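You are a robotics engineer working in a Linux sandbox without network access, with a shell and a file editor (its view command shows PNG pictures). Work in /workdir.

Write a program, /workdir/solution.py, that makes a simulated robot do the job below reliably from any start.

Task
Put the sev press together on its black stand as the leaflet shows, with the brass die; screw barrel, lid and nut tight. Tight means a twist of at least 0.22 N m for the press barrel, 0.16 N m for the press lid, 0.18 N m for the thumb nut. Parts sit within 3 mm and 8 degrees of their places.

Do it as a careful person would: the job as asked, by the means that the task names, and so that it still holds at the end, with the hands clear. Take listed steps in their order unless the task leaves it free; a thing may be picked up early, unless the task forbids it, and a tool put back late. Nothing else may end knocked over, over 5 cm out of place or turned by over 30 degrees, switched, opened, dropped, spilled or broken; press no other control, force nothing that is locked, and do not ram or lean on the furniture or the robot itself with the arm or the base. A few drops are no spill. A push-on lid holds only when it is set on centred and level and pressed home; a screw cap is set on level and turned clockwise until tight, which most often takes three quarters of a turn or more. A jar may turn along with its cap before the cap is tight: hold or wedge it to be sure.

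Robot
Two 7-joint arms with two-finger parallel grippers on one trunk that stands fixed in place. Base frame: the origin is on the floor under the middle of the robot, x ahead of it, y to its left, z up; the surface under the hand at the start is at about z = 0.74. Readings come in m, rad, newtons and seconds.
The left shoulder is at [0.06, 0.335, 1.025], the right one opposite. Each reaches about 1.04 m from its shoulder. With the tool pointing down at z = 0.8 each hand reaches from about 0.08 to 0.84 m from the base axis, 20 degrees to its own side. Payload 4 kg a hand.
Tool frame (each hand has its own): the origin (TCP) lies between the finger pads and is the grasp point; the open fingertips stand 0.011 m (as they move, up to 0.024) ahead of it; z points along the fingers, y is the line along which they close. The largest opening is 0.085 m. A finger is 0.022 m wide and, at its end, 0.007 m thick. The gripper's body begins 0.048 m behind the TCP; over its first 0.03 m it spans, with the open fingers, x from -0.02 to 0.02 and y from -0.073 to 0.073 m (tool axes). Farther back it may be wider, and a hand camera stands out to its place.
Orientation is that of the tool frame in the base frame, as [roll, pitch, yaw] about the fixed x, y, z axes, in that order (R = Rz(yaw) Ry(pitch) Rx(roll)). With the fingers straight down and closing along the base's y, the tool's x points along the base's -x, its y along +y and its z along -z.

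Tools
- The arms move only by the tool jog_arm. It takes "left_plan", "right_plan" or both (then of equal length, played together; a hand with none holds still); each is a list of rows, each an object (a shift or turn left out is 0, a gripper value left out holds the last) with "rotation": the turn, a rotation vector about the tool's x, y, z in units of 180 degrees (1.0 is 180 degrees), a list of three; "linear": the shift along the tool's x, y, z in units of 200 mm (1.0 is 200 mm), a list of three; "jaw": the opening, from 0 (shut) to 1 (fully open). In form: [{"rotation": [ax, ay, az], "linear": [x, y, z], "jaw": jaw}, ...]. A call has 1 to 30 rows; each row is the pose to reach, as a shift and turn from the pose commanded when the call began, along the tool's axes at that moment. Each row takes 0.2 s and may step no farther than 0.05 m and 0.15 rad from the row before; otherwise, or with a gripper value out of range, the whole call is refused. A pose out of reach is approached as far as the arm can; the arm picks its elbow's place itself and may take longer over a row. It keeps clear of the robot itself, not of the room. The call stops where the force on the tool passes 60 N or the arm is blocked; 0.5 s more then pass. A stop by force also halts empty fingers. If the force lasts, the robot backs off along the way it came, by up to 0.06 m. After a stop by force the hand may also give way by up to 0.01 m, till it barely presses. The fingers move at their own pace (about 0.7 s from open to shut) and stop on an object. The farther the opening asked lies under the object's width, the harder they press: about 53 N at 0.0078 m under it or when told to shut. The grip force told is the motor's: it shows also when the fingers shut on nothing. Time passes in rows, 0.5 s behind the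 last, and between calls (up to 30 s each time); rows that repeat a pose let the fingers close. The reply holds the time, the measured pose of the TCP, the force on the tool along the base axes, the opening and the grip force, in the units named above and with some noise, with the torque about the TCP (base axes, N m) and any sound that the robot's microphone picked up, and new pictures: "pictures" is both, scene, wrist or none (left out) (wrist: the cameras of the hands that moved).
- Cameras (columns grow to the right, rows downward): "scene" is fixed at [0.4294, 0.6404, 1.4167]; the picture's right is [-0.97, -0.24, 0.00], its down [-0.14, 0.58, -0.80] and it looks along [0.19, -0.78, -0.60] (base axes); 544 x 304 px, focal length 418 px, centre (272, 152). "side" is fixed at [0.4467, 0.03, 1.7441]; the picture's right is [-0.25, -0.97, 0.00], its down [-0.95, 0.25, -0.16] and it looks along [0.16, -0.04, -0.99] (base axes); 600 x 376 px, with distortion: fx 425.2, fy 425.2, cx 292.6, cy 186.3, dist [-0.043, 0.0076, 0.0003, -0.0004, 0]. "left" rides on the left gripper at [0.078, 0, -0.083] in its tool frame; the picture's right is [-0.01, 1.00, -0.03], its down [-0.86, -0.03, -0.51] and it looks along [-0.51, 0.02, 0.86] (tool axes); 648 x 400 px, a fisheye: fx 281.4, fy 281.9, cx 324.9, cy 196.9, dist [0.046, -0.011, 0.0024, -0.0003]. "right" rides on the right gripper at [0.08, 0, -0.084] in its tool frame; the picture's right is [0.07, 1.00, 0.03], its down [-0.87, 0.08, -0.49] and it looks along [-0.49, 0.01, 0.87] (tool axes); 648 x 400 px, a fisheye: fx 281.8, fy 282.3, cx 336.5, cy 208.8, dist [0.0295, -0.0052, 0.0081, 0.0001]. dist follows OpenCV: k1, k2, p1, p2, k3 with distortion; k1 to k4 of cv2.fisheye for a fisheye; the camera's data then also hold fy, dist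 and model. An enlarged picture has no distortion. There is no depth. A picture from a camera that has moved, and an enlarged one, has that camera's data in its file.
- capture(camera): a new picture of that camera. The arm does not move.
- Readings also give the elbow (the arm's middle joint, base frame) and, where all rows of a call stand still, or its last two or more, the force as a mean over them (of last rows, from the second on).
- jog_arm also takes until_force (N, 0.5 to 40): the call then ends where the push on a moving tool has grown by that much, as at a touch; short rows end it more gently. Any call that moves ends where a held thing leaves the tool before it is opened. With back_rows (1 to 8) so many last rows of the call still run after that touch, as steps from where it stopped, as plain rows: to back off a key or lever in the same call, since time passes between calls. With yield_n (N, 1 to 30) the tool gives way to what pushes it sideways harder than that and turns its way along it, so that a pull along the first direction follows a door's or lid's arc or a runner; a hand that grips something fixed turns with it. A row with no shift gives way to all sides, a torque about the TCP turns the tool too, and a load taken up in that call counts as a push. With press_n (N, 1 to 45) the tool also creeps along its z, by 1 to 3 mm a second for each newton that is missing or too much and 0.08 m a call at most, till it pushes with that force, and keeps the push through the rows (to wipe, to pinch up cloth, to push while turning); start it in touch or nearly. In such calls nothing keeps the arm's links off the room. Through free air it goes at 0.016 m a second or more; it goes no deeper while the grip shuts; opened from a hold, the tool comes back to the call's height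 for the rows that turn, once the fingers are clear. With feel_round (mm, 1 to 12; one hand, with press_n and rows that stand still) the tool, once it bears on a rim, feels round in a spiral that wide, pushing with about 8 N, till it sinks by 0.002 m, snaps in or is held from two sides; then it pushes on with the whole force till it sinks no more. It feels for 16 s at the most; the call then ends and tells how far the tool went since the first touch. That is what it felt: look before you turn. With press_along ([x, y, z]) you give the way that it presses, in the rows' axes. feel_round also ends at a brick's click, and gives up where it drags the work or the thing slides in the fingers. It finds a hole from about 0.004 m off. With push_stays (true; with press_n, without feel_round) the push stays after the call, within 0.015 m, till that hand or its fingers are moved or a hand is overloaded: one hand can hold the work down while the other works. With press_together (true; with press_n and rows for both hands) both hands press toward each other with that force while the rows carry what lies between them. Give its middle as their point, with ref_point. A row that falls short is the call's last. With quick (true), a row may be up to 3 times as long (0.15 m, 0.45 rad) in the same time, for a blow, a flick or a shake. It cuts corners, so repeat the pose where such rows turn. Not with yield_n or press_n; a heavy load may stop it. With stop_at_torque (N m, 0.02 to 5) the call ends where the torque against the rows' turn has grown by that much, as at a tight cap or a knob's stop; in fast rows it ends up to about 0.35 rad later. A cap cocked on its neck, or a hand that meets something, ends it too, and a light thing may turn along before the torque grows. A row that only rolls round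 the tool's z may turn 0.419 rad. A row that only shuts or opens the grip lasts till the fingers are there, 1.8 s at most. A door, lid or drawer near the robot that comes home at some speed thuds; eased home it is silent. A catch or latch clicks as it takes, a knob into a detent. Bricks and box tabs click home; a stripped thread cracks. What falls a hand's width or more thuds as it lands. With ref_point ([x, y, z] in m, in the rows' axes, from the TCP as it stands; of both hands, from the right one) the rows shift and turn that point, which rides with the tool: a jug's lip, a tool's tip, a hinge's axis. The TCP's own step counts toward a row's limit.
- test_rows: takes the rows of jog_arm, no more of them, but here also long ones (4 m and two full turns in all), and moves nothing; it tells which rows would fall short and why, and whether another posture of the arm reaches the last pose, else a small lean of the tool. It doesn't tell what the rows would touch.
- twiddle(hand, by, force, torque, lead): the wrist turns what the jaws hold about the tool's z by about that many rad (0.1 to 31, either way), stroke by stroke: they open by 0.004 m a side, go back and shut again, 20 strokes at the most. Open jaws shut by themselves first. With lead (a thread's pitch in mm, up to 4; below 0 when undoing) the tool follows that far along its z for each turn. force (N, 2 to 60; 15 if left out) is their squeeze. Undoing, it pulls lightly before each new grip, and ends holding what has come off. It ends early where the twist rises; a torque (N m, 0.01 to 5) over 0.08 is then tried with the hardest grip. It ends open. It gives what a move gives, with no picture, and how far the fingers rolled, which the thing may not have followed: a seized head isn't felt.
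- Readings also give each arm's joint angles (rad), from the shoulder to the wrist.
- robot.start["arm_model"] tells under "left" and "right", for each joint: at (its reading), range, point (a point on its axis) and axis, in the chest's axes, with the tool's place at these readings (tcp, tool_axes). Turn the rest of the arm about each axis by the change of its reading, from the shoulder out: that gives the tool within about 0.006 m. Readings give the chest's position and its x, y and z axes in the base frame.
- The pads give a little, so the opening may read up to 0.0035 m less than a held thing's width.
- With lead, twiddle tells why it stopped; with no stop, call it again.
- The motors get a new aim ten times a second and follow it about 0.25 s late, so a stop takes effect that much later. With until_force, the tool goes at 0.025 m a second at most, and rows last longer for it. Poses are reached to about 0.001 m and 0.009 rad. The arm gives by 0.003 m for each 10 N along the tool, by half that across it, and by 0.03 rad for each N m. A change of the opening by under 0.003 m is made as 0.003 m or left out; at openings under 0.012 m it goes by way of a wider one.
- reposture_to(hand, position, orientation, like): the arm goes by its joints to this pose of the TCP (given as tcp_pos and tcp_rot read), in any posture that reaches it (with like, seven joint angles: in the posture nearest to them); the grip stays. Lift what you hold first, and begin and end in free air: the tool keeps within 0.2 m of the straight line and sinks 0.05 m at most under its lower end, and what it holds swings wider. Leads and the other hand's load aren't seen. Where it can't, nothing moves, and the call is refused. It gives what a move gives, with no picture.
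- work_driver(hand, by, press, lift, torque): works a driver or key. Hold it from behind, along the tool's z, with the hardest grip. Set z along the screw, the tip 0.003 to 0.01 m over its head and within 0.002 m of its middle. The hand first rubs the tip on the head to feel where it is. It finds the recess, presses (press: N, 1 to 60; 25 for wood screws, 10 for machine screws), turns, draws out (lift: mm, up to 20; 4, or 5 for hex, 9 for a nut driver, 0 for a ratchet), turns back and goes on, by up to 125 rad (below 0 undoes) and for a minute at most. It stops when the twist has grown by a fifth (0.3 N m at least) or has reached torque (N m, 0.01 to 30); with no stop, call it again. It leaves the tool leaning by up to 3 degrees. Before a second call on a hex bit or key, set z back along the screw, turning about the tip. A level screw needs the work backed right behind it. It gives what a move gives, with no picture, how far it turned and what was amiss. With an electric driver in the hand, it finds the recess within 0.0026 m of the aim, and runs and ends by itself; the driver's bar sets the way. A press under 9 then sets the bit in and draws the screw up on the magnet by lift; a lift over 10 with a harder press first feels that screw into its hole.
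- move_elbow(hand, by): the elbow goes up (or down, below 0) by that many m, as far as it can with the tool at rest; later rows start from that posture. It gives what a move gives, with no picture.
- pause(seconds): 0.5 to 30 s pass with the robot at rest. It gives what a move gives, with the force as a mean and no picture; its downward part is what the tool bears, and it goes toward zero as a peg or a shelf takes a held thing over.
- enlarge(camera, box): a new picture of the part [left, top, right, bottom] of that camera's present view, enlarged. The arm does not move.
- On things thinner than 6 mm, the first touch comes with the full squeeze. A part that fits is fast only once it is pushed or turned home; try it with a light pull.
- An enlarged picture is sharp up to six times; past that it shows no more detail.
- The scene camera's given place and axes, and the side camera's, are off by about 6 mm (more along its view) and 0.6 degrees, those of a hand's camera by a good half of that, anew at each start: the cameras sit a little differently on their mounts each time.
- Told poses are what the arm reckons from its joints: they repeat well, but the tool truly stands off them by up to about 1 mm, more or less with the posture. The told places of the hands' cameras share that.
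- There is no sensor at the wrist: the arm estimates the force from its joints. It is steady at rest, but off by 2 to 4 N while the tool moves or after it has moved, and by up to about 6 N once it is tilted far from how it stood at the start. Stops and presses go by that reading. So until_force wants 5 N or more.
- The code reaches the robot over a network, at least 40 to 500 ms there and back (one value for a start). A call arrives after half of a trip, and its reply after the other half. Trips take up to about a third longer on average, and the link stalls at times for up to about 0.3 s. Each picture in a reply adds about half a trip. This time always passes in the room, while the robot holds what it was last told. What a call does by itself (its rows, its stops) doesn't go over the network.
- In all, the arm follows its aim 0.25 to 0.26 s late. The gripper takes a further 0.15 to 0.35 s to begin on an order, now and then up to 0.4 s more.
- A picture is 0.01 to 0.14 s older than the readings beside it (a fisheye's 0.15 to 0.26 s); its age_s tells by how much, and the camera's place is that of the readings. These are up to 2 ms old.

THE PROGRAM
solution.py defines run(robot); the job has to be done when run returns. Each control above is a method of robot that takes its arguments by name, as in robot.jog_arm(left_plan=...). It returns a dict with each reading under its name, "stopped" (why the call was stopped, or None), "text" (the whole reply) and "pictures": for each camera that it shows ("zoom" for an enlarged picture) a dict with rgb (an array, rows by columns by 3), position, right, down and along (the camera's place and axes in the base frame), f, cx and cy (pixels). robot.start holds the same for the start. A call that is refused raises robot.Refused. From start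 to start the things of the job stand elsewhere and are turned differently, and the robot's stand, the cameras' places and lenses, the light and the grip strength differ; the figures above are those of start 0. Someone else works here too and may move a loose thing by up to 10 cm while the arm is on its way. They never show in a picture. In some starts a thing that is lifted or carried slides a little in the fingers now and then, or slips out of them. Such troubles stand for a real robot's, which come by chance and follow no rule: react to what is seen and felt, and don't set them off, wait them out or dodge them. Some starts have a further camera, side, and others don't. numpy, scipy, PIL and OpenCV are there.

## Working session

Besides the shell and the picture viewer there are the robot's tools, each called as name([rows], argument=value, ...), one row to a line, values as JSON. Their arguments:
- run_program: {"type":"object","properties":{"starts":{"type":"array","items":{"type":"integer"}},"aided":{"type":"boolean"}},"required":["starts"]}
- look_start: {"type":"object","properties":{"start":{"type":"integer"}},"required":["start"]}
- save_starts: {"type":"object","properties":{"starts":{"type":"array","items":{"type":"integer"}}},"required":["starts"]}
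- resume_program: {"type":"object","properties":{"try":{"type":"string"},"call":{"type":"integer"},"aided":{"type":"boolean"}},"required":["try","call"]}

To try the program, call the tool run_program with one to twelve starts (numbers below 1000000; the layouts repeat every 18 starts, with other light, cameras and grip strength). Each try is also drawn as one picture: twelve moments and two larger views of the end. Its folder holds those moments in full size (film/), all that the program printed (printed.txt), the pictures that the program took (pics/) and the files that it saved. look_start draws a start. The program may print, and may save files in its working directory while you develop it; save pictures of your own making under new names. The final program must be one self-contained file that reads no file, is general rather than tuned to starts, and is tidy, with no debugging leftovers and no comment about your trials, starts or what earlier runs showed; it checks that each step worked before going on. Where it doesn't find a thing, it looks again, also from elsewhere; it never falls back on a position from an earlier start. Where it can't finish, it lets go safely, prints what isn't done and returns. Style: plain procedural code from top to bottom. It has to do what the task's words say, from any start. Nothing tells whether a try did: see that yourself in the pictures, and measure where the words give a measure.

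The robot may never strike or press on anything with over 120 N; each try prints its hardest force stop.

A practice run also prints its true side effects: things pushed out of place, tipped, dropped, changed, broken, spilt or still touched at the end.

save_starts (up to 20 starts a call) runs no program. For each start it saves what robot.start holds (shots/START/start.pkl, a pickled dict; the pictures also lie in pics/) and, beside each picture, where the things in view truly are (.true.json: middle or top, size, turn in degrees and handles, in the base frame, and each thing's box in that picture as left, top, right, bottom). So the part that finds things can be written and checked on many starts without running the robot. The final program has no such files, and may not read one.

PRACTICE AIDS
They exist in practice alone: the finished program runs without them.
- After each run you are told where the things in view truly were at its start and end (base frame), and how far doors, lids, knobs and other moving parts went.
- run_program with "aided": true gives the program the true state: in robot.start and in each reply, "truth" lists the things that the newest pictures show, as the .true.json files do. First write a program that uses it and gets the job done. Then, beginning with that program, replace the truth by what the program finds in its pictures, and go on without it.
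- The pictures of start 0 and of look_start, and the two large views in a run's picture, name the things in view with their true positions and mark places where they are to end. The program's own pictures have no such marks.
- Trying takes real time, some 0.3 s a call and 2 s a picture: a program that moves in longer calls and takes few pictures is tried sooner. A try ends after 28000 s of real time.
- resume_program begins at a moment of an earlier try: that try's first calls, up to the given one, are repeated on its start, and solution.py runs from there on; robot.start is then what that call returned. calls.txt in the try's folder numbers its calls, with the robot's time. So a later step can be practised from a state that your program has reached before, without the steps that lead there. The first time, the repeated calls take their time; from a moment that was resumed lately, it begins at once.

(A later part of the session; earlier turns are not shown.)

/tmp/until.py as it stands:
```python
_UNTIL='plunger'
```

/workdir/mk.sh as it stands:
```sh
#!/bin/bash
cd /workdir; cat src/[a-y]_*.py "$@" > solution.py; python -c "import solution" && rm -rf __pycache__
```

run_program(starts=[260,261,262,263,264,265,266,267,268,269])

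```text
start 260: the program ran to its end; ended at 1883 s after 839 calls; force stops 0; side effects: none; picture: runs/054_start260/film.png
truly, at the start (base frame, m): fine sev die middle [0.704, -0.218, 0.755], turned 145.0 degrees; sealing ring middle [0.611, -0.258, 0.753], turned 158.0 degrees; press plunger middle [0.604, -0.348, 0.827], turned -134.0 degrees; rubber buffer middle [0.491, 0.071, 0.756], turned -123.0 degrees; press handle middle [0.753, -0.158, 0.758], turned -68.0 degrees; steel washer middle [0.623, -0.121, 0.764], turned 78.0 degrees; press barrel middle [0.751, 0.339, 0.778], turned -148.0 degrees; press lid middle [0.571, 0.02, 0.758], turned 81.0 degrees; thumb nut middle [0.633, 0.108, 0.755], turned -171.0 degrees; ribbon die middle [0.565, 0.283, 0.755], turned -94.0 degrees; star die middle [0.645, 0.169, 0.755], turned -28.0 degrees; wide spacer middle [0.634, 0.374, 0.761], turned -75.0 degrees; narrow spacer middle [0.699, 0.384, 0.755], turned -49.0 degrees; end collar middle [0.59, 0.481, 0.753], turned -131.0 degrees; washer rest middle [0.626, -0.122, 0.756], turned -90.0 degrees; knurled nut middle [0.75, 0.443, 0.755], turned -133.0 degrees
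truly, at the end (base frame, m): fine sev die middle [0.744, 0.011, 0.834], turned 162.0 degrees; sealing ring middle [0.744, 0.012, 0.835], turned -174.0 degrees; press plunger middle [0.743, 0.012, 0.917], turned 172.0 degrees; rubber buffer middle [0.743, 0.012, 0.952], turned -172.0 degrees; press handle middle [0.743, 0.012, 0.973], turned -88.0 degrees; steel washer middle [0.743, 0.012, 0.983], turned 93.0 degrees; press barrel middle [0.743, 0.012, 0.88], turned 19.0 degrees; press lid middle [0.743, 0.012, 0.936], turned -124.0 degrees; thumb nut middle [0.743, 0.012, 0.99], turned -3.0 degrees; ribbon die middle [0.565, 0.283, 0.755], turned -94.0 degrees; wide spacer middle [0.634, 0.374, 0.761], turned -75.0 degrees; end collar middle [0.59, 0.481, 0.753], turned -131.0 degrees; washer rest middle [0.626, -0.122, 0.756], turned -90.0 degrees; star die middle [0.645, 0.169, 0.755], turned -28.0 degrees; narrow spacer middle [0.699, 0.384, 0.755], turned -49.0 degrees; end collar middle [0.581, 0.546, 0.753], turned -92.0 degrees
The press is together, with barrel, lid and nut tight.

start 261: the program ran to its end; ended at 1781 s after 830 calls; force stops 0; side effects: none; picture: runs/054_start261/film.png
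truly, at the start (base frame, m): fine sev die middle [0.535, 0.027, 0.741], turned -29.0 degrees; sealing ring middle [0.551, 0.105, 0.739], turned -134.0 degrees; press plunger middle [0.531, -0.229, 0.813], turned -27.0 degrees; rubber buffer middle [0.604, -0.125, 0.742], turned -72.0 degrees; press handle middle [0.698, -0.271, 0.744], turned 147.0 degrees; steel washer middle [0.487, -0.363, 0.75], turned 140.0 degrees; press barrel middle [0.749, 0.254, 0.764], turned 66.0 degrees; press lid middle [0.782, 0.118, 0.744], turned 161.0 degrees; thumb nut middle [0.627, 0.18, 0.741], turned 124.0 degrees; star die middle [0.557, 0.255, 0.741], turned -87.0 degrees; ribbon die middle [0.615, 0.343, 0.741], turned -106.0 degrees; washer rest middle [0.491, -0.363, 0.742], turned -61.0 degrees; wide spacer middle [0.55, 0.462, 0.747], turned -138.0 degrees; narrow spacer middle [0.652, 0.443, 0.741], turned -103.0 degrees; knurled nut middle [0.72, 0.461, 0.741], turned -127.0 degrees; end collar middle [0.559, 0.569, 0.739], turned -138.0 degrees
truly, at the end (base frame, m): fine sev die middle [0.676, 0.055, 0.82], turned -34.0 degrees; sealing ring middle [0.676, 0.056, 0.821], turned -124.0 degrees; press plunger middle [0.676, 0.056, 0.903], turned 76.0 degrees; rubber buffer middle [0.676, 0.057, 0.938], turned -83.0 degrees; press handle middle [0.676, 0.056, 0.959], turned -94.0 degrees; steel washer middle [0.676, 0.056, 0.969], turned -58.0 degrees; press barrel middle [0.676, 0.056, 0.865], turned -103.0 degrees; press lid middle [0.676, 0.056, 0.922], turned 13.0 degrees; thumb nut middle [0.676, 0.056, 0.976], turned 118.0 degrees; wide spacer middle [0.55, 0.462, 0.747], turned -138.0 degrees; washer rest middle [0.491, -0.363, 0.742], turned -61.0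 degrees; star die middle [0.557, 0.255, 0.741], turned -87.0 degrees; ribbon die middle [0.615, 0.343, 0.741], turned -106.0 degrees; narrow spacer middle [0.652, 0.443, 0.741], turned -103.0 degrees; end collar middle [0.559, 0.569, 0.739], turned -138.0 degrees; narrow spacer middle [0.62, 0.553, 0.741], turned -37.0 degrees
the right arm was stopped on its way: stopped in row 5 (right hand): the arm was blocked (upper arm on something outside); the commanded pose is now the measured one; trying again
The press is together, with barrel, lid and nut tight.

start 262: the program ran to its end; ended at 1742 s after 764 calls; force stops 0; side effects: none; picture: runs/054_start262/film.png
truly, at the start (base frame, m): fine sev die middle [0.702, 0.356, 0.75], turned 172.0 degrees; sealing ring middle [0.618, 0.11, 0.748], turned -4.0 degrees; press plunger middle [0.557, -0.208, 0.822], turned 21.0 degrees; rubber buffer middle [0.56, -0.055, 0.751], turned 133.0 degrees; press handle middle [0.496, 0.177, 0.753], turned 47.0 degrees; steel washer middle [0.75, 0.209, 0.759], turned 75.0 degrees; press barrel middle [0.75, -0.089, 0.773], turned -56.0 degrees; press lid middle [0.632, -0.051, 0.753], turned 119.0 degrees; thumb nut middle [0.502, -0.133, 0.75], turned 150.0 degrees; ribbon die middle [0.591, 0.296, 0.75], turned -63.0 degrees; star die middle [0.627, 0.212, 0.75], turned -148.0 degrees
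truly, at the end (base frame, m): fine sev die middle [0.701, 0.058, 0.829], turned 147.0 degrees; sealing ring middle [0.701, 0.058, 0.83], turned 21.0 degrees; press plunger middle [0.7, 0.059, 0.912], turned -102.0 degrees; rubber buffer middle [0.7, 0.058, 0.947], turned 162.0 degrees; press handle middle [0.7, 0.059, 0.968], turned -92.0 degrees; steel washer middle [0.7, 0.059, 0.978], turned 49.0 degrees; press barrel middle [0.701, 0.059, 0.874], turned -31.0 degrees; press lid middle [0.701, 0.059, 0.931], turned -68.0 degrees; thumb nut middle [0.7, 0.059, 0.985], turned -29.0 degrees; ribbon die middle [0.591, 0.296, 0.75], turned -63.0 degrees; wide spacer middle [0.581, 0.483, 0.756], turned -144.0 degrees; star die middle [0.627, 0.212, 0.75], turned -148.0 degrees; narrow spacer middle [0.656, 0.5, 0.75], turned -61.0 degrees; end collar middle [0.582, 0.578, 0.748], turned -102.0 degrees; narrow spacer middle [0.716, 0.446, 0.75], turned -43.0 degrees; end collar middle [0.64, 0.577, 0.748], turned -110.0 degrees
The press is together, with barrel, lid and nut tight.

start 263: the program ran to its end; ended at 1495 s after 756 calls; force stops 0; side effects: none; picture: runs/054_start263/film.png
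truly, at the start (base frame, m): fine sev die middle [0.532, 0.142, 0.745], turned 167.0 degrees; sealing ring middle [0.507, -0.026, 0.743], turned -33.0 degrees; press plunger middle [0.73, -0.269, 0.817], turned 140.0 degrees; rubber buffer middle [0.63, -0.136, 0.746], turned -38.0 degrees; press handle middle [0.716, -0.13, 0.748], turned 79.0 degrees; steel washer middle [0.752, 0.417, 0.754], turned 71.0 degrees; press barrel middle [0.664, 0.286, 0.768], turned -75.0 degrees; press lid middle [0.538, -0.267, 0.748], turned -68.0 degrees; thumb nut middle [0.796, 0.232, 0.745], turned -20.0 degrees; star die middle [0.568, 0.259, 0.745], turned -136.0 degrees; ribbon die middle [0.525, 0.424, 0.745], turned -95.0 degrees; narrow spacer middle [0.64, 0.453, 0.745], turned -88.0 degrees; wide spacer middle [0.565, 0.518, 0.751], turned -99.0 degrees; end collar middle [0.481, 0.548, 0.743], turned -65.0 degrees; knurled nut middle [0.687, 0.482, 0.745], turned -71.0 degrees; washer rest middle [0.752, 0.417, 0.746], turned -109.0 degrees
truly, at the end (base frame, m): fine sev die middle [0.688, 0.095, 0.824], turned -168.0 degrees; sealing ring middle [0.687, 0.095, 0.825], turned 10.0 degrees; press plunger middle [0.687, 0.094, 0.907], turned -95.0 degrees; rubber buffer middle [0.687, 0.094, 0.942], turned -19.0 degrees; press handle middle [0.687, 0.094, 0.963], turned 96.0 degrees; steel washer middle [0.688, 0.094, 0.973], turned 61.0 degrees; press barrel middle [0.687, 0.095, 0.869], turned 18.0 degrees; press lid middle [0.687, 0.095, 0.926], turned -166.0 degrees; thumb nut middle [0.687, 0.094, 0.98], turned -140.0 degrees; ribbon die middle [0.525, 0.424, 0.745], turned -95.0 degrees; wide spacer middle [0.565, 0.518, 0.751], turned -99.0 degrees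; end collar middle [0.481, 0.548, 0.743], turned -65.0 degrees; star die middle [0.568, 0.259, 0.745], turned -136.0 degrees; narrow spacer middle [0.64, 0.453, 0.745], turned -88.0 degrees; narrow spacer middle [0.637, 0.555, 0.745], turned -89.0 degrees; knurled nut middle [0.687, 0.482, 0.745], turned -71.0 degrees
The press is together, with barrel, lid and nut tight.

start 264: the program ran to its end; ended at 1655 s after 789 calls; force stops 0; side effects: none; picture: runs/054_start264/film.png
truly, at the start (base frame, m): fine sev die middle [0.717, 0.271, 0.744], turned 98.0 degrees; sealing ring middle [0.631, 0.378, 0.742], turned 163.0 degrees; press plunger middle [0.615, -0.027, 0.816], turned 165.0 degrees; rubber buffer middle [0.524, 0.19, 0.745], turned 99.0 degrees; press handle middle [0.471, 0.028, 0.747], turned 171.0 degrees; steel washer middle [0.39, 0.174, 0.753], turned -83.0 degrees; press barrel middle [0.741, 0.094, 0.767], turned 83.0 degrees; press lid middle [0.442, -0.031, 0.747], turned -105.0 degrees; thumb nut middle [0.769, -0.052, 0.744], turned 45.0 degrees; star die middle [0.487, 0.296, 0.744], turned -103.0 degrees; washer rest middle [0.39, 0.174, 0.745], turned -83.0 degrees; ribbon die middle [0.569, 0.443, 0.744], turned -107.0 degrees; wide spacer middle [0.519, 0.554, 0.75], turned -146.0 degrees; narrow spacer middle [0.615, 0.513, 0.744], turned -59.0 degrees; narrow spacer middle [0.621, 0.579, 0.744], turned -87.0 degrees; end collar middle [0.512, 0.612, 0.742], turned -122.0 degrees
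truly, at the end (base frame, m): fine sev die middle [0.646, 0.111, 0.823], turned 82.0 degrees; sealing ring middle [0.646, 0.112, 0.824], turned 148.0 degrees; press plunger middle [0.647, 0.112, 0.906], turned 78.0 degrees; rubber buffer middle [0.646, 0.112, 0.941], turned 102.0 degrees; press handle middle [0.647, 0.112, 0.962], turned 88.0 degrees; steel washer middle [0.647, 0.112, 0.972], turned -56.0 degrees; press barrel middle [0.646, 0.112, 0.868], turned -109.0 degrees; press lid middle [0.646, 0.112, 0.925], turned 22.0 degrees; thumb nut middle [0.647, 0.112, 0.979], turned 35.0 degrees; star die middle [0.487, 0.296, 0.744], turned -103.0 degrees; ribbon die middle [0.569, 0.443, 0.744], turned -107.0 degrees; wide spacer middle [0.519, 0.554, 0.75], turned -146.0 degrees; narrow spacer middle [0.615, 0.513, 0.744], turned -59.0 degrees; end collar middle [0.512, 0.612, 0.742], turned -122.0 degrees; narrow spacer middle [0.621, 0.579, 0.744], turned -87.0 degrees; washer rest middle [0.39, 0.174, 0.745], turned -83.0 degrees
a part has slipped out of the fingers; trying again
a part has slipped out of the fingers; trying again
The press is together, with barrel, lid and nut tight.

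start 265: the program ran to its end; ended at 1616 s after 830 calls; force stops 0; side effects: none; picture: runs/054_start265/film.png
truly, at the start (base frame, m): fine sev die middle [0.639, 0.427, 0.741], turned 179.0 degrees; sealing ring middle [0.771, 0.222, 0.739], turned -163.0 degrees; press plunger middle [0.671, -0.201, 0.813], turned 112.0 degrees; rubber buffer middle [0.456, 0.081, 0.742], turned -95.0 degrees; press handle middle [0.76, -0.058, 0.744], turned -69.0 degrees; steel washer middle [0.479, -0.059, 0.75], turned -125.0 degrees; press barrel middle [0.628, 0.199, 0.764], turned 9.0 degrees; press lid middle [0.639, -0.023, 0.744], turned 29.0 degrees; thumb nut middle [0.646, -0.146, 0.741], turned 57.0 degrees; star die middle [0.523, 0.281, 0.741], turned -72.0 degrees; ribbon die middle [0.584, 0.342, 0.741], turned -102.0 degrees; wide spacer middle [0.508, 0.459, 0.747], turned -38.0 degrees; washer rest middle [0.481, -0.06, 0.742], turned -136.0 degrees; narrow spacer middle [0.569, 0.494, 0.741], turned -53.0 degrees; end collar middle [0.516, 0.554, 0.739], turned -104.0 degrees; narrow spacer middle [0.586, 0.549, 0.741], turned -39.0 degrees
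truly, at the end (base frame, m): fine sev die middle [0.672, 0.083, 0.82], turned 159.0 degrees; sealing ring middle [0.672, 0.083, 0.821], turned 126.0 degrees; press plunger middle [0.671, 0.083, 0.903], turned -7.0 degrees; rubber buffer middle [0.671, 0.082, 0.938], turned -64.0 degrees; press handle middle [0.671, 0.083, 0.959], turned -86.0 degrees; steel washer middle [0.672, 0.083, 0.969], turned -42.0 degrees; press barrel middle [0.672, 0.083, 0.865], turned -92.0 degrees; press lid middle [0.672, 0.083, 0.922], turned -173.0 degrees; thumb nut middle [0.671, 0.083, 0.976], turned -101.0 degrees; wide spacer middle [0.508, 0.459, 0.747], turned -38.0 degrees; star die middle [0.523, 0.281, 0.741], turned -72.0 degrees; ribbon die middle [0.584, 0.342, 0.741], turned -102.0 degrees; washer rest middle [0.481, -0.06, 0.742], turned -136.0 degrees; narrow spacer middle [0.569, 0.494, 0.741], turned -53.0 degrees; end collar middle [0.516, 0.554, 0.739], turned -104.0 degrees; narrow spacer middle [0.586, 0.549, 0.741], turned -39.0 degrees
the lid is no longer where it was; trying again
a part has slipped out of the fingers; trying again
The press is together, with barrel, lid and nut tight.

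start 266: the program ran to its end; ended at 1962 s after 796 calls; force stops 0; side effects: none; picture: runs/054_start266/film.png
truly, at the start (base frame, m): fine sev die middle [0.662, 0.099, 0.74], turned -148.0 degrees; sealing ring middle [0.741, -0.191, 0.738], turned -67.0 degrees; press plunger middle [0.564, -0.359, 0.812], turned 56.0 degrees; rubber buffer middle [0.62, -0.164, 0.741], turned 56.0 degrees; press handle middle [0.524, -0.151, 0.743], turned 127.0 degrees; steel washer middle [0.464, 0.068, 0.749], turned -117.0 degrees; press barrel middle [0.894, 0.172, 0.763], turned 91.0 degrees; press lid middle [0.64, -0.272, 0.743], turned -9.0 degrees; thumb nut middle [0.739, -0.081, 0.74], turned -10.0 degrees; washer rest middle [0.464, 0.068, 0.741], turned -118.0 degrees; star die middle [0.55, 0.145, 0.74], turned -78.0 degrees; ribbon die middle [0.563, 0.277, 0.74], turned -109.0 degrees; wide spacer middle [0.605, 0.337, 0.746], turned -81.0 degrees
truly, at the end (base frame, m): fine sev die middle [0.665, -0.048, 0.819], turned -158.0 degrees; sealing ring middle [0.664, -0.047, 0.82], turned -91.0 degrees; press plunger middle [0.664, -0.048, 0.902], turned 167.0 degrees; rubber buffer middle [0.664, -0.047, 0.937], turned 65.0 degrees; press handle middle [0.664, -0.048, 0.958], turned -93.0 degrees; steel washer middle [0.664, -0.048, 0.968], turned -67.0 degrees; press barrel middle [0.664, -0.047, 0.864], turned 23.0 degrees; press lid middle [0.664, -0.047, 0.921], turned -171.0 degrees; thumb nut middle [0.664, -0.048, 0.975], turned 176.0 degrees; ribbon die middle [0.563, 0.277, 0.74], turned -109.0 degrees; star die middle [0.55, 0.145, 0.74], turned -78.0 degrees; wide spacer middle [0.605, 0.337, 0.746], turned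 -81.0 degrees; washer rest middle [0.464, 0.068, 0.741], turned -118.0 degrees; narrow spacer middle [0.638, 0.388, 0.74], turned -95.0 degrees; end collar middle [0.593, 0.426, 0.738], turned -71.0 degrees; end collar middle [0.547, 0.496, 0.738], turned -143.0 degrees
The press is together, with barrel, lid and nut tight.

start 267: the program ran to its end; ended at 1836 s after 926 calls; force stops 0; side effects: none; picture: runs/054_start267/film.png
truly, at the start (base frame, m): fine sev die middle [0.687, -0.19, 0.744], turned 6.0 degrees; sealing ring middle [0.786, 0.074, 0.743], turned -44.0 degrees; press plunger middle [0.598, -0.113, 0.817], turned 1.0 degrees; rubber buffer middle [0.513, -0.158, 0.746], turned -76.0 degrees; press handle middle [0.474, 0.05, 0.748], turned 123.0 degrees; steel washer middle [0.786, -0.185, 0.754], turned -73.0 degrees; press barrel middle [0.756, 0.21, 0.768], turned -133.0 degrees; press lid middle [0.656, 0.238, 0.748], turned -112.0 degrees; thumb nut middle [0.675, 0.096, 0.745], turned -37.0 degrees; ribbon die middle [0.536, 0.297, 0.744], turned -113.0 degrees; star die middle [0.583, 0.202, 0.744], turned -92.0 degrees; narrow spacer middle [0.633, 0.356, 0.745], turned -43.0 degrees; wide spacer middle [0.565, 0.427, 0.751], turned -45.0 degrees
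truly, at the end (base frame, m): fine sev die middle [0.672, -0.015, 0.823], turned 2.0 degrees; sealing ring middle [0.673, -0.016, 0.825], turned -164.0 degrees; press plunger middle [0.674, -0.016, 0.907], turned 81.0 degrees; rubber buffer middle [0.673, -0.016, 0.942], turned -103.0 degrees; press handle middle [0.674, -0.016, 0.963], turned 91.0 degrees; steel washer middle [0.674, -0.016, 0.973], turned -57.0 degrees; press barrel middle [0.673, -0.016, 0.869], turned 16.0 degrees; press lid middle [0.673, -0.016, 0.926], turned 46.0 degrees; thumb nut middle [0.674, -0.016, 0.98], turned -109.0 degrees; ribbon die middle [0.536, 0.297, 0.744], turned -113.0 degrees; star die middle [0.583, 0.202, 0.744], turned -92.0 degrees; wide spacer middle [0.565, 0.427, 0.751], turned -45.0 degrees; narrow spacer middle [0.633, 0.356, 0.745], turned -43.0 degrees; end collar middle [0.533, 0.487, 0.743], turned -144.0 degrees; narrow spacer middle [0.621, 0.504, 0.745], turned -48.0 degrees; knurled nut middle [0.729, 0.362, 0.744], turned -96.0 degrees
the ring would not go on; trying again
the ring is no longer where it was; trying again
The press is together, with barrel, lid and nut tight.

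start 268: the program ran to its end; ended at 1598 s after 766 calls; force stops 0; side effects: none; picture: runs/054_start268/film.png
truly, at the start (base frame, m): fine sev die middle [0.46, 0.019, 0.754], turned 162.0 degrees; sealing ring middle [0.457, 0.099, 0.752], turned 48.0 degrees; press plunger middle [0.754, 0.007, 0.826], turned -151.0 degrees; rubber buffer middle [0.778, -0.29, 0.755], turned -43.0 degrees; press handle middle [0.577, -0.168, 0.757], turned 69.0 degrees; steel washer middle [0.528, 0.077, 0.763], turned -64.0 degrees; press barrel middle [0.676, 0.237, 0.777], turned 129.0 degrees; press lid middle [0.522, -0.152, 0.757], turned 160.0 degrees; thumb nut middle [0.692, -0.071, 0.754], turned 158.0 degrees; star die middle [0.481, 0.276, 0.754], turned -98.0 degrees; ribbon die middle [0.586, 0.371, 0.754], turned -61.0 degrees; wide spacer middle [0.543, 0.441, 0.76], turned -87.0 degrees; washer rest middle [0.524, 0.075, 0.755], turned -77.0 degrees; narrow spacer middle [0.616, 0.473, 0.754], turned -91.0 degrees; end collar middle [0.543, 0.513, 0.752], turned -139.0 degrees; knurled nut middle [0.667, 0.488, 0.754], turned -64.0 degrees
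truly, at the end (base frame, m): fine sev die middle [0.634, 0.058, 0.833], turned 143.0 degrees; sealing ring middle [0.635, 0.058, 0.834], turned 54.0 degrees; press plunger middle [0.634, 0.057, 0.916], turned -101.0 degrees; rubber buffer middle [0.634, 0.058, 0.951], turned -56.0 degrees; press handle middle [0.634, 0.057, 0.972], turned 88.0 degrees; steel washer middle [0.634, 0.058, 0.982], turned -45.0 degrees; press barrel middle [0.634, 0.058, 0.878], turned 4.0 degrees; press lid middle [0.634, 0.058, 0.935], turned 20.0 degrees; thumb nut middle [0.634, 0.057, 0.989], turned 154.0 degrees; star die middle [0.481, 0.276, 0.754], turned -98.0 degrees; wide spacer middle [0.543, 0.441, 0.76], turned -87.0 degrees; ribbon die middle [0.586, 0.371, 0.754], turned -61.0 degrees; end collar middle [0.543, 0.513, 0.752], turned -139.0 degrees; narrow spacer middle [0.616, 0.473, 0.754], turned -91.0 degrees; narrow spacer middle [0.626, 0.526, 0.754], turned -93.0 degrees; knurled nut middle [0.667, 0.488, 0.754], turned -64.0 degrees
a part has slipped out of the fingers; trying again
The press is together, with barrel, lid and nut tight.

start 269: the program ran to its end; ended at 1683 s after 746 calls; force stops 0; side effects: none; picture: runs/054_start269/film.png
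truly, at the start (base frame, m): fine sev die middle [0.538, -0.243, 0.741], turned 110.0 degrees; sealing ring middle [0.493, 0.21, 0.74], turned 108.0 degrees; press plunger middle [0.496, -0.079, 0.814], turned -138.0 degrees; rubber buffer middle [0.382, 0.261, 0.743], turned -154.0 degrees; press handle middle [0.407, 0.11, 0.745], turned 172.0 degrees; steel washer middle [0.613, 0.007, 0.751], turned -50.0 degrees; press barrel middle [0.8, 0.372, 0.764], turned 118.0 degrees; press lid middle [0.656, 0.305, 0.745], turned -143.0 degrees; thumb nut middle [0.545, 0.03, 0.742], turned -145.0 degrees; washer rest middle [0.613, 0.007, 0.743], turned -46.0 degrees; ribbon die middle [0.479, 0.426, 0.741], turned -97.0 degrees; star die middle [0.596, 0.355, 0.741], turned -101.0 degrees
truly, at the end (base frame, m): fine sev die middle [0.661, 0.133, 0.82], turned 103.0 degrees; sealing ring middle [0.661, 0.133, 0.822], turned 106.0 degrees; press plunger middle [0.662, 0.133, 0.904], turned -97.0 degrees; rubber buffer middle [0.661, 0.133, 0.938], turned 159.0 degrees; press handle middle [0.662, 0.133, 0.96], turned -86.0 degrees; steel washer middle [0.661, 0.132, 0.969], turned -72.0 degrees; press barrel middle [0.661, 0.133, 0.866], turned -122.0 degrees; press lid middle [0.661, 0.133, 0.922], turned 37.0 degrees; thumb nut middle [0.662, 0.133, 0.976], turned 73.0 degrees; ribbon die middle [0.479, 0.426, 0.741], turned -97.0 degrees; wide spacer middle [0.513, 0.553, 0.748], turned -92.0 degrees; star die middle [0.596, 0.355, 0.741], turned -101.0 degrees; narrow spacer middle [0.597, 0.551, 0.742], turned -100.0 degrees; end collar middle [0.545, 0.624, 0.74], turned -55.0 degrees; washer rest middle [0.613, 0.007, 0.743], turned -46.0 degrees;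 knurled nut middle [0.693, 0.502, 0.741], turned -82.0 degrees
the left arm fell short in swinging round the barrel; trying again
The press is together, with barrel, lid and nut tight.
```

```bash
cd /workdir; ls runs/054_start261 runs/054_start261/film; ls runs/054_start261/pics | wc -l; grep -n -i -E "block|stopped" runs/054_start261/calls.txt | cut -c1-200 | head -30; head -5 runs/054_start261/calls.txt | cut -c1-250; cat src/d_room.py
```

```text
runs/054_start261:
calls.txt
film
film.png
pics
printed.txt
solution.py

runs/054_start261/film:
00_0s.png
01_43s.png
02_82s.png
03_202s.png
04_292s.png
05_434s.png
06_605s.png
07_830s.png
08_1087s.png
09_1343s.png
10_1574s.png
11_1781s.png
426
1 8.1 s reposture_to
2 17.0 s reposture_to
3 19.0 s jog_arm
4 21.9 s jog_arm
5 24.2 s jog_arm


# ---------------------------------------------------------------- room for the hands

CELL = 0.002
CORNER = np.array([0.1, -0.7])
GRID = np.dstack([*np.meshgrid(CORNER[0] + CELL * np.arange(520), CORNER[1] + CELL * np.arange(760), indexing="ij"),
                  np.zeros((520, 760))])
COARSE = GRID[2::5, 2::5]
PATCH = GRID[:101, :101] - GRID[50, 50]
LEVELS = np.array([2, 11, 19, 28, 40, 52, 61, 72, 85, 110, 135, 160, 180, 200, 220, 235, 250, 900]) / 1000


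def tip(gap):
    """How far the fingertips stand ahead of the TCP."""
    return np.interp(gap, [0, 0.025, 0.045, 0.06, 0.07, 0.085], [0.024, 0.0233, 0.0214, 0.0184, 0.0158, 0.0105])


def finger_boxes(gap):
    """Boxes round the fingers and the palm: half the width in x, then the ranges of y and z."""
    end, inner = tip(gap), gap / 2
    boxes = [(0.011, inner, inner + 0.007, end - 0.038, end),
             (0.008, inner + 0.007, inner + 0.015, end - 0.045, end - 0.018),
             (0.019, inner + 0.002, inner + 0.031, end - 0.062, end - 0.042),
             (0.019, inner * 0.6, inner * 0.5 + 0.05, -0.062, end - 0.062),
             (0.02, 0, 0.064 + gap * 0.1, -0.085, -0.052)]
    return boxes + [(x, -y1, -y0, z0, z1) for x, y0, y1, z0, z1 in boxes]


def box_points(x0, x1, y0, y1, z0, z1, spacing):
    ticks = [np.linspace(low, high, int((high - low) / spacing) + 2) for low, high in ((x0, x1), (y0, y1), (z0, z1))]
    points = np.stack(np.meshgrid(*ticks, indexing="ij"), -1)
    skin = np.ones(points.shape[:3], bool)
    skin[1:-1, 1:-1, 1:-1] = False
    return points[skin]


def tube_points(radius, z0, z1, spacing):
    angle, z = np.meshgrid(np.arange(0, 2 * np.pi, spacing / radius), np.linspace(z0, z1, int((z1 - z0) / spacing) + 2))
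    return np.stack([radius * np.cos(angle), radius * np.sin(angle), z], -1).reshape(-1, 3)


def hand_points(gap):
    """Points on the fingers, the wrist and the cameras, in the tool's frame."""
    fingers = [box_points(-box[0], *box, 0.009 if box[4] > -0.01 else 0.016) for box in finger_boxes(gap)]
    return np.vstack(fingers + [tube_points(0.041, -0.14, -0.08, 0.02), tube_points(0.048, -0.36, -0.14, 0.03),
                                box_points(0.066, 0.105, -0.018, 0.018, -0.118, -0.075, 0.02),
                                box_points(-0.061, -0.04, -0.03, 0.03, -0.125, -0.074, 0.02),
                                box_points(0.04, 0.085, -0.047, 0.047, -0.19, -0.135, 0.03)])


def body_points(name):
    """Points on a part, in its own frame."""
    if name == "handle":
        return box_points(-0.011, 0.011, -0.06, 0.06, 0, 0.018, 0.012)
    section = np.array(SECTIONS[name]) / 1000
    return np.vstack([tube_points(max(radius, next_radius), height, next_height, 0.012)
                      for (radius, height), (next_radius, next_height) in zip(section, section[1:])
                      if next_height > height])


def fine(coarse):
    return cv2.resize(coarse.astype(np.float32), GRID.shape[1::-1])


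def outside(offsets, size, twist, radius=None):
    """How far some offsets from its middle lie outside a rectangle with round corners."""
    radius = radius or min(size) / 2
    beyond = np.maximum(abs(offsets @ spin(twist))[..., :2] - np.array(size) / 2 + radius, 0)
    return np.hypot(beyond[..., 0], beyond[..., 1]) - radius


def off_plate(points):
    return outside(points - S.stand, (0.138, 0.108), S.long_side, 0.001)


def carve(views):
    """How high things may be at the most: no bare table shows through them in any view."""
    heights, solid = np.zeros(GRID.shape[:2]), np.ones(GRID.shape[:2], bool)
    for low, high in zip(LEVELS, LEVELS[1:]):
        for view in views:
            solid &= read_at(view.bare * view.clear, fine(project(view, COARSE + UP * (S.table + low)))) < 0.5
        heights[solid] = high
    return heights


def press_blocks(built):
    """The stand and the parts on it as upright blocks, by name."""
    def block(size, bottom, top, along=0, across=0, twist=S.long_side):
        centre = S.stand + spin(twist) @ [along, across, 0] / 1000
        return SimpleNamespace(centre=centre, shape=(np.divide(size, 1000), twist, 0.001 * (size[0] != size[1])),
                               bottom=bottom / 1000, top=top / 1000)

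    ahead = -27 * np.sign(np.sin(S.long_side))
    blocks = {"front": block((138, 54), 0, 8, across=-ahead), "back": block((138, 54), 0, 8, across=ahead),
              "bridge": block((122, 28), 61, 71), "disc": block((74, 74), 61, 71), "neck": block((54, 54), 71, 84),
              "leg": block((10, 28), 0, 71, along=56), "other leg": block((10, 28), 0, 71, along=-56),
              "barrel": block((60, 60), 71, 190), "plunger": block((14, 14), 190, 247),
              "lid": block((60, 60), 178, 196), "buffer": block((26, 26), 196, 210),
              "handle": block((124, 24), 215, 233, twist=S.handle)}
    return {name: value for name, value in blocks.items() if name in built or name not in PARTS}


def map_room(built, without=None, hollow=False):
    """Maps how far each place is from the things at each level. Only a hollow map has room under the bridge."""
    heights = S.heights * (off_plate(GRID) > 0.01)
    if without:
        heights *= off_part(without) > (0.028 if on_rest(without) else 0.016)
        solid = cv2.morphologyEx((heights > 0).astype(np.uint8), cv2.MORPH_OPEN, disc(3))
        heights *= solid | (off_part(without) > 0.035)   # slivers beside it are its own shadow
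    rows = np.arange(len(heights))[:, None] * CELL
    behind_bare = rows - np.maximum.accumulate(np.where(heights == 0, rows, -9), axis=0)
    heights = np.minimum(heights, 0.03 + 1.8 * behind_bare) * (behind_bare < 9)   # the leaflets lean back
    heights[off_walls(GRID) < 0.07] = LEVELS[-1]
    for part in S.lying.values():
        if not without or part.name != without.name:
            off, top = off_part(part), part.stance[1] + min(part.stance[1], height_of(part.name) / 2 + 0.02)
            if part.name == "plunger" and part.stance[0] == 0:
                off += 0.013
            heights = np.maximum(heights, top * (off < 0))
    free = heights <= LEVELS[:-1, None, None]
    for block in press_blocks(built).values():
        levels = (LEVELS[:-1] < block.top) & (LEVELS[1:] > block.bottom * hollow)
        free[levels] &= outside(GRID - block.centre, *block.shape) > 0
    S.room = np.dstack([cv2.distanceTransform(level.astype(np.uint8), cv2.DIST_L2, 5) * CELL for level in free])


def placed(pose, points):
    return pose[:3] + points @ axes(*pose[3:]).T


def room_at(points):
    """How far some points are from the things on the table."""
    rows, columns = np.clip(np.round((points[:, :2] - CORNER) / CELL), 0, np.array(GRID.shape[:2]) - 1).astype(int).T
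    heights = np.maximum(points[:, 2:] - S.table, LEVELS[0])
    return np.hypot(S.room[rows, columns], heights - np.clip(heights, LEVELS[:-1], LEVELS[1:])).min()


def clearance(pose, points):
    return room_at(placed(pose, points))


def route(hand, start, goal, points, low=False):
    """Row poses for a way that goes up, across and down, no higher than the things between ask for."""
    way = np.array([start] + steps(start, [goal], 0.03))
    if low:
        way[:, 2] = np.where(np.hypot(*(way[:, :3] - S.stand).T[:2]) < 0.13, way[:, 2].max(), way[:, 2].min())
    for pose in way:
        pose[2] += max(S.table + 0.035 - placed(pose, points)[:, 2].min(), 0)
        while clearance(within_reach(hand, pose), points) < 0.02 and pose[2] < S.table + 0.42:
            pose[2] += 0.01
    heights = ndimage.maximum_filter1d(way[:, 2], 3)
    way[:, 2] = np.minimum(np.maximum.accumulate(heights), np.maximum.accumulate(heights[::-1])[::-1])
    return steps(start, [within_reach(hand, pose) for pose in steps(start, [*way, goal])[:-1]] + [goal, goal])


def riding(hand, gap):
    """Points on a hand and on what it holds."""
    hold = S.holds.get(hand)
    return np.vstack([hand_points(gap), hold.points]) if hold else hand_points(gap)


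def travel(hand, goal, gap=None):
    """Goes to a pose, over whatever lies between. A load is kept low over the table, and the elbow up."""
    start, points = pose_of(hand), riding(hand, max(gap or 0, gap_of(hand)))
    way = route(hand, start, goal, points, low=hand in S.holds)
    if hand in S.holds and not can_follow(hand, way):
        way = route(hand, start, goal, points)
    for leg in np.array_split(way, 1 if hand in S.holds else 1 + int(np.linalg.norm((goal - start)[3:]) / 0.8)):
        if play({hand: leg}, gap)["stopped"]:
            raise Trouble(f"the {hand} arm was stopped on its way: {S.read['stopped']}")
        if elbow_out(hand) > 0.07:
            raise_elbow(hand)
    # After a stop, the pose that the robot holds to may differ from the one that was read then.
    if np.linalg.norm(tool(hand)[0] - goal[:3]) > 0.002 or abs(tool(hand)[1] - axes(*goal[3:])).max() > 0.014:
        note("SHORT", (tool(hand)[0] - goal[:3]) * 1000, np.abs(tool(hand)[1] - axes(*goal[3:])).max())
        S.aim[hand] = tool(hand)
        move(hand, goal, goal)
        if np.linalg.norm(tool(hand)[0] - goal[:3]) > 0.03:
            raise Trouble(f"the {hand} arm fell short of its goal")


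def at_rest(hand):
    return np.linalg.norm(pose_of(hand) - rest_pose(hand)) < 0.01


def park(hand, afresh=False):
    """Takes a hand out of the way, and untwists its arm if need be."""
    if afresh or not at_rest(hand):
        if play({hand: route(hand, pose_of(hand), rest_pose(hand), riding(hand, gap_of(hand)))})["stopped"]:
            raise Trouble(f"the {hand} arm was stopped on its way back: {S.read['stopped']}")
        joints = S.read[hand + "_joint angles"]
        twisted = abs(joints[0]) > 1.9 or max(abs(joints[4]), abs(joints[6])) > 1.4 or min(joints[1], joints[5]) < 0
        if afresh or twisted or not -0.15 < elbow_out(hand) < 0.03:
            straighten(hand)
```

View /workdir/runs/054_start261/film.png

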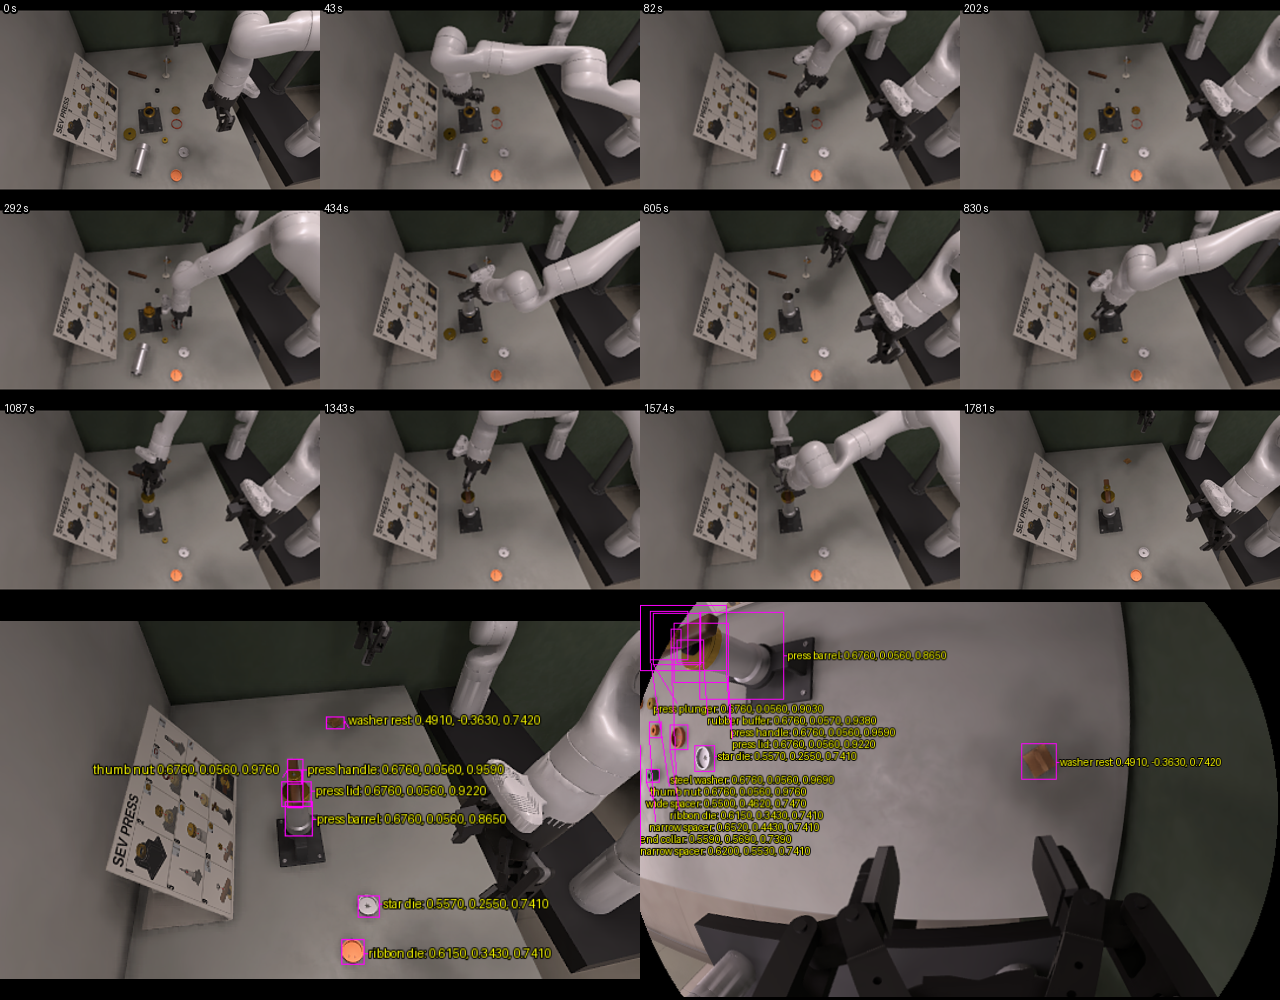

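```bash
cd /workdir; cmp solution.py /tmp/solution_054.py && echo same; grep -n -v -E "jog_arm|test_rows|enlarge|capture" runs/054_start261/calls.txt | cut -d: -f2 | tr '\n' ';'; echo; cat src/e_find.py | head -120
```

```text
same
1 8.1 s reposture_to;2 17.0 s reposture_to;11 37.6 s move_elbow;13 41.5 s move_elbow;17 47.5 s move_elbow;31 75.7 s reposture_to;62 192.7 s move_elbow;66 197.2 s move_elbow;153 385.0 s reposture_to;159 391.7 s move_elbow;171 416.2 s move_elbow;183 433.9 s move_elbow;190 451.2 s reposture_to;192 458.2 s move_elbow;248 591.5 s move_elbow;271 648.8 s reposture_to;274 658.1 s reposture_to;357 819.9 s move_elbow;365 830.1 s move_elbow;815 1751.1 s reposture_to;818 1759.2 s reposture_to;821 1765.6 s move_elbow;828 1774.5 s reposture_to;830 1780.9 s reposture_to;


# ---------------------------------------------------------------- finding things

SURVEY_SHIFTS = [(0, 0), (-0.08, 0.02), (0.03, 0.08)]


def survey(shift):
    """Both hands look down on the table from four places each."""
    for hand in HANDS:
        park(hand)
    views = []
    for x, y in ((0.5, 0.31), (0.69, 0.11), (0.69, 0.3), (0.5, 0.11)):
        ways = {}
        for hand, across in zip(HANDS, (y, y - 0.38)):
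            pose = np.array([x + shift[0], S.middle + across + shift[1], S.table + 0.31, 0, 0.4, 0])
            ways[hand] = steps(pose_of(hand), [within_reach(hand, pose)] * 2)
        reply = play(ways, FULL_GAP, pictures="wrist")
        if reply["stopped"]:
            raise Trouble("the arms were stopped while looking: " + reply["stopped"])
        views += [wide_view(hand, reply) for hand in HANDS]
    for view in views:
        mark_table(view)
    return views


def from_above(views, rate, height):
    """A map of the table with a rating of the colours seen at some height, steep views counting most."""
    total, weights = 0, 1e-9
    points = COARSE + UP * (S.table + height)
    for view in views:
        pixels = fine(project(view, points))
        steep = (view.eye[2] - points[..., 2]) / np.linalg.norm(view.eye - points, axis=2)
        weight = read_at(view.clear, pixels) * fine(steep ** 12)
        total, weights = total + weight * read_at(rate(view), pixels), weights + weight
    return (total / weights).astype(np.float32)


def peaks(image, spacing, count):
    """The places of the highest peaks of a map."""
    rows, columns = np.nonzero((image == cv2.dilate(image, disc(spacing / CELL))) & (image > 0.02))
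    order = np.argsort(-image[rows, columns])[:count]
    return GRID[rows[order], columns[order]] + UP * S.table


def steepest(views, point, count):
    """The views that look most nearly straight down on a point, with no finger in the way."""
    patch = point + level_shifts(0.02, 0.01)[None]
    clear = [view for view in views if read_at(view.clear, project(view, patch)).mean() > 0.9]
    return sorted(clear, key=lambda view: np.linalg.norm(view.eye - point))[:count]


def ramp(value, low, high):
    return np.clip((value - low) / (high - low), 0, 1)


def black(view):
    light, red, yellow = cv2.split(view.colour)
    return ramp(light, -0.3, -0.55) * ramp(np.hypot(red, yellow), 0.35, 0.2)


def find_stand(views):
    """The middle of the stand's neck and the heading of the stand's long side, or None."""
    dark = from_above(views, black, 0.008)
    rating = 1.8 * cv2.blur(dark, (55, 55)) - 1.8 * cv2.blur(dark, (95, 95))
    found = []
    for spot in peaks(rating, 0.06, 3):
        near = steepest(views, spot + UP * NECK, 4)
        if len(near) > 1:
            found += [(locate(near, "neck", spot + UP * (NECK + rise), LEVEL, 0.018, LOOSE), near)
                      for rise in (-0.012, -0.006, 0, 0.006, 0.012)]
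    if not found:
        return None
    neck, near = max(found, key=lambda fit: fit[0].score)
    plate = locate(near, "plate", neck.place - UP * NECK, LEVEL, 0.01, LOOSE, np.arange(-1.57, 1.57, 0.04))
    note("stand", neck.place, neck.score, plate.score)
    return (neck.place, twist_of(plate.turn) + QUARTER) if min(neck.score, plate.score) > 0.3 else None


def fit_mount(pad_view, neck_views, neck):
    """How a camera really sits on its hand, and where the neck is for that arm; None if they don't show."""
    still = [0.004, 0.004, 0.01, 0.003, 0.003, 0.003]
    slack = np.array([0.004, 0.003, 0.006, 0.006, 0.006, 0.006])
    pad_view.clear[:] = 1

    def misfit(values, found):
        out = [values[:6]]
        for view, (own, pixels, normals, weights) in found:
            points = view.tool[0] + own @ view.tool[1].T if view is pad_view else neck + values[6:] / 1000 + own
            off = project(view, points, mounted(view, values[:6] * slack)) - pixels
            out.append((off * normals).sum(1) * weights * (0.5 if view is pad_view else 0.25))
        return np.concatenate(out)

    values = np.zeros(9)
    for reach, depth in ((0.014, 0.024), (0.003, 0)):
        pads = locate([pad_view], "pads", *pad_view.tool, reach, still, depth=depth)
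        necks = [locate([view], "neck", neck + values[6:] / 1000, LEVEL, reach, still, depth=depth)
                 for view in neck_views]
        least = max(0.85 * max(fit.score for fit in necks), 0.5)
        note("mount scores", np.array([fit.score for fit in [pads] + necks]))
        found = [(view, nearest_edges(view, fit.name, fit.place, fit.turn, 0.0006))
                 for view, fit in zip([pad_view] + neck_views, [pads] + necks)
                 if fit.score > (0.5 if fit is pads else least)]
        if len(found) < 4:
            return None
        values = least_squares(misfit, values, args=(found,), loss="soft_l1").x
        for view in [pad_view] + neck_views:
            view.eye, view.axes = mounted(view, values[:6] * slack)
    return values[:6] * slack, neck + values[6:] / 1000
```

```bash
cd /workdir && sed -n 246,276p runs/054_start261/calls.txt | tr '\n' ';'; echo; grep -n "walls" src/*.py | cut -c1-170; printf '\n_UNTIL="lid"\n' > /tmp/until.py; ./mk.sh exp/log.py /tmp/until.py
```

```text
246 588.2 s test_rows;247 590.2 s jog_arm;248 591.5 s move_elbow;249 593.3 s jog_arm;250 593.6 s enlarge;251 594.1 s test_rows;252 596.1 s jog_arm;253 596.4 s enlarge;254 602.0 s jog_arm;255 604.8 s jog_arm;256 608.2 s jog_arm;257 611.3 s jog_arm;258 614.0 s jog_arm;259 629.5 s jog_arm;260 629.8 s test_rows;261 631.8 s jog_arm;262 632.1 s enlarge;263 632.5 s test_rows;264 634.9 s jog_arm;265 635.2 s enlarge;266 637.4 s test_rows;267 637.7 s test_rows;268 640.3 s jog_arm;269 642.8 s jog_arm;270 644.4 s jog_arm;271 648.8 s reposture_to;272 650.2 s jog_arm;273 653.1 s jog_arm;274 658.1 s reposture_to;275 658.5 s test_rows;276 662.8 s jog_arm;
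src/a_motion.py:136:def off_walls(points):
src/a_motion.py:137:    return np.minimum(points[..., 1] - S.walls[0], S.walls[1] - points[..., 1])
src/a_motion.py:144:    least = min(off_walls(arm_at(hand, joints)[2][3]) - 0.002, 0.085)
src/a_motion.py:152:        if off_walls(points[3]) - swerve < least:
src/a_motion.py:169:                note("   >> elbow guard", hand, np.array(S.read[hand + "_elbow"]), S.walls)
src/a_motion.py:262:    S.walls = GRID[0, [0, -1], 1]
src/d_room.py:114:    heights[off_walls(GRID) < 0.07] = LEVELS[-1]
src/f_parts.py:175:    S.walls = GRID[0, (S.heights == 0).sum(0) > 20, 1][[0, -1]]
```

run_program(starts=[261,269], aided=true)

```text
start 261: the program ran to its end; ended at 785 s after 346 calls; force stops 0; side effects: none; picture: runs/055_start261/film.png
truly, at the start (base frame, m): fine sev die middle [0.535, 0.027, 0.741], turned -29.0 degrees; sealing ring middle [0.551, 0.105, 0.739], turned -134.0 degrees; press plunger middle [0.531, -0.229, 0.813], turned -27.0 degrees; rubber buffer middle [0.604, -0.125, 0.742], turned -72.0 degrees; press handle middle [0.698, -0.271, 0.744], turned 147.0 degrees; steel washer middle [0.487, -0.363, 0.75], turned 140.0 degrees; press barrel middle [0.749, 0.254, 0.764], turned 66.0 degrees; press lid middle [0.782, 0.118, 0.744], turned 161.0 degrees; thumb nut middle [0.627, 0.18, 0.741], turned 124.0 degrees; star die middle [0.557, 0.255, 0.741], turned -87.0 degrees; ribbon die middle [0.615, 0.343, 0.741], turned -106.0 degrees; washer rest middle [0.491, -0.363, 0.742], turned -61.0 degrees; wide spacer middle [0.55, 0.462, 0.747], turned -138.0 degrees; narrow spacer middle [0.652, 0.443, 0.741], turned -103.0 degrees; knurled nut middle [0.72, 0.461, 0.741], turned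 -127.0 degrees; end collar middle [0.559, 0.569, 0.739], turned -138.0 degrees
truly, at the end (base frame, m): fine sev die middle [0.676, 0.055, 0.82], turned -34.0 degrees; sealing ring middle [0.676, 0.056, 0.821], turned -123.0 degrees; press plunger middle [0.676, 0.056, 0.903], turned 39.0 degrees; rubber buffer middle [0.604, -0.125, 0.742], turned -72.0 degrees; press handle middle [0.698, -0.271, 0.744], turned 147.0 degrees; steel washer middle [0.487, -0.363, 0.75], turned 140.0 degrees; press barrel middle [0.676, 0.056, 0.865], turned -103.0 degrees; press lid middle [0.782, 0.118, 0.744], turned 161.0 degrees; thumb nut middle [0.627, 0.18, 0.741], turned 124.0 degrees; wide spacer middle [0.55, 0.462, 0.747], turned -138.0 degrees; washer rest middle [0.491, -0.363, 0.742], turned -61.0 degrees; star die middle [0.557, 0.255, 0.741], turned -87.0 degrees; ribbon die middle [0.615, 0.343, 0.741], turned -106.0 degrees; narrow spacer middle [0.652, 0.443, 0.741], turned -103.0 degrees; end collar middle [0.559, 0.569, 0.739], turned -138.0 degrees; narrow spacer middle [0.62, 0.553, 0.741], turned -37.0 degrees
the right arm was stopped on its way: stopped in row 5 (right hand): the arm was blocked (upper arm on something outside); the commanded pose is now the measured one; trying again
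Not done: lid, buffer, handle, washer, nut (dev end).

start 269: the program ran to its end; ended at 791 s after 331 calls; force stops 0; side effects: none; picture: runs/055_start269/film.png
truly, at the start (base frame, m): fine sev die middle [0.538, -0.243, 0.741], turned 110.0 degrees; sealing ring middle [0.493, 0.21, 0.74], turned 108.0 degrees; press plunger middle [0.496, -0.079, 0.814], turned -138.0 degrees; rubber buffer middle [0.382, 0.261, 0.743], turned -154.0 degrees; press handle middle [0.407, 0.11, 0.745], turned 172.0 degrees; steel washer middle [0.613, 0.007, 0.751], turned -50.0 degrees; press barrel middle [0.8, 0.372, 0.764], turned 118.0 degrees; press lid middle [0.656, 0.305, 0.745], turned -143.0 degrees; thumb nut middle [0.545, 0.03, 0.742], turned -145.0 degrees; washer rest middle [0.613, 0.007, 0.743], turned -46.0 degrees; ribbon die middle [0.479, 0.426, 0.741], turned -97.0 degrees; star die middle [0.596, 0.355, 0.741], turned -101.0 degrees
truly, at the end (base frame, m): fine sev die middle [0.661, 0.133, 0.82], turned 103.0 degrees; sealing ring middle [0.661, 0.133, 0.822], turned 103.0 degrees; press plunger middle [0.661, 0.133, 0.904], turned -176.0 degrees; rubber buffer middle [0.382, 0.261, 0.743], turned -154.0 degrees; press handle middle [0.407, 0.11, 0.745], turned 172.0 degrees; steel washer middle [0.613, 0.007, 0.751], turned -50.0 degrees; press barrel middle [0.661, 0.133, 0.866], turned -120.0 degrees; press lid middle [0.656, 0.305, 0.745], turned -143.0 degrees; thumb nut middle [0.545, 0.03, 0.742], turned -145.0 degrees; ribbon die middle [0.479, 0.426, 0.741], turned -97.0 degrees; wide spacer middle [0.513, 0.553, 0.748], turned -92.0 degrees; star die middle [0.596, 0.355, 0.741], turned -101.0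 degrees; narrow spacer middle [0.597, 0.551, 0.742], turned -100.0 degrees; end collar middle [0.545, 0.624, 0.74], turned -55.0 degrees; washer rest middle [0.613, 0.007, 0.743], turned -46.0 degrees; knurled nut middle [0.693, 0.502, 0.741], turned -82.0 degrees
the left arm fell short in swinging round the barrel; trying again
Not done: lid, buffer, handle, washer, nut (dev end).
```

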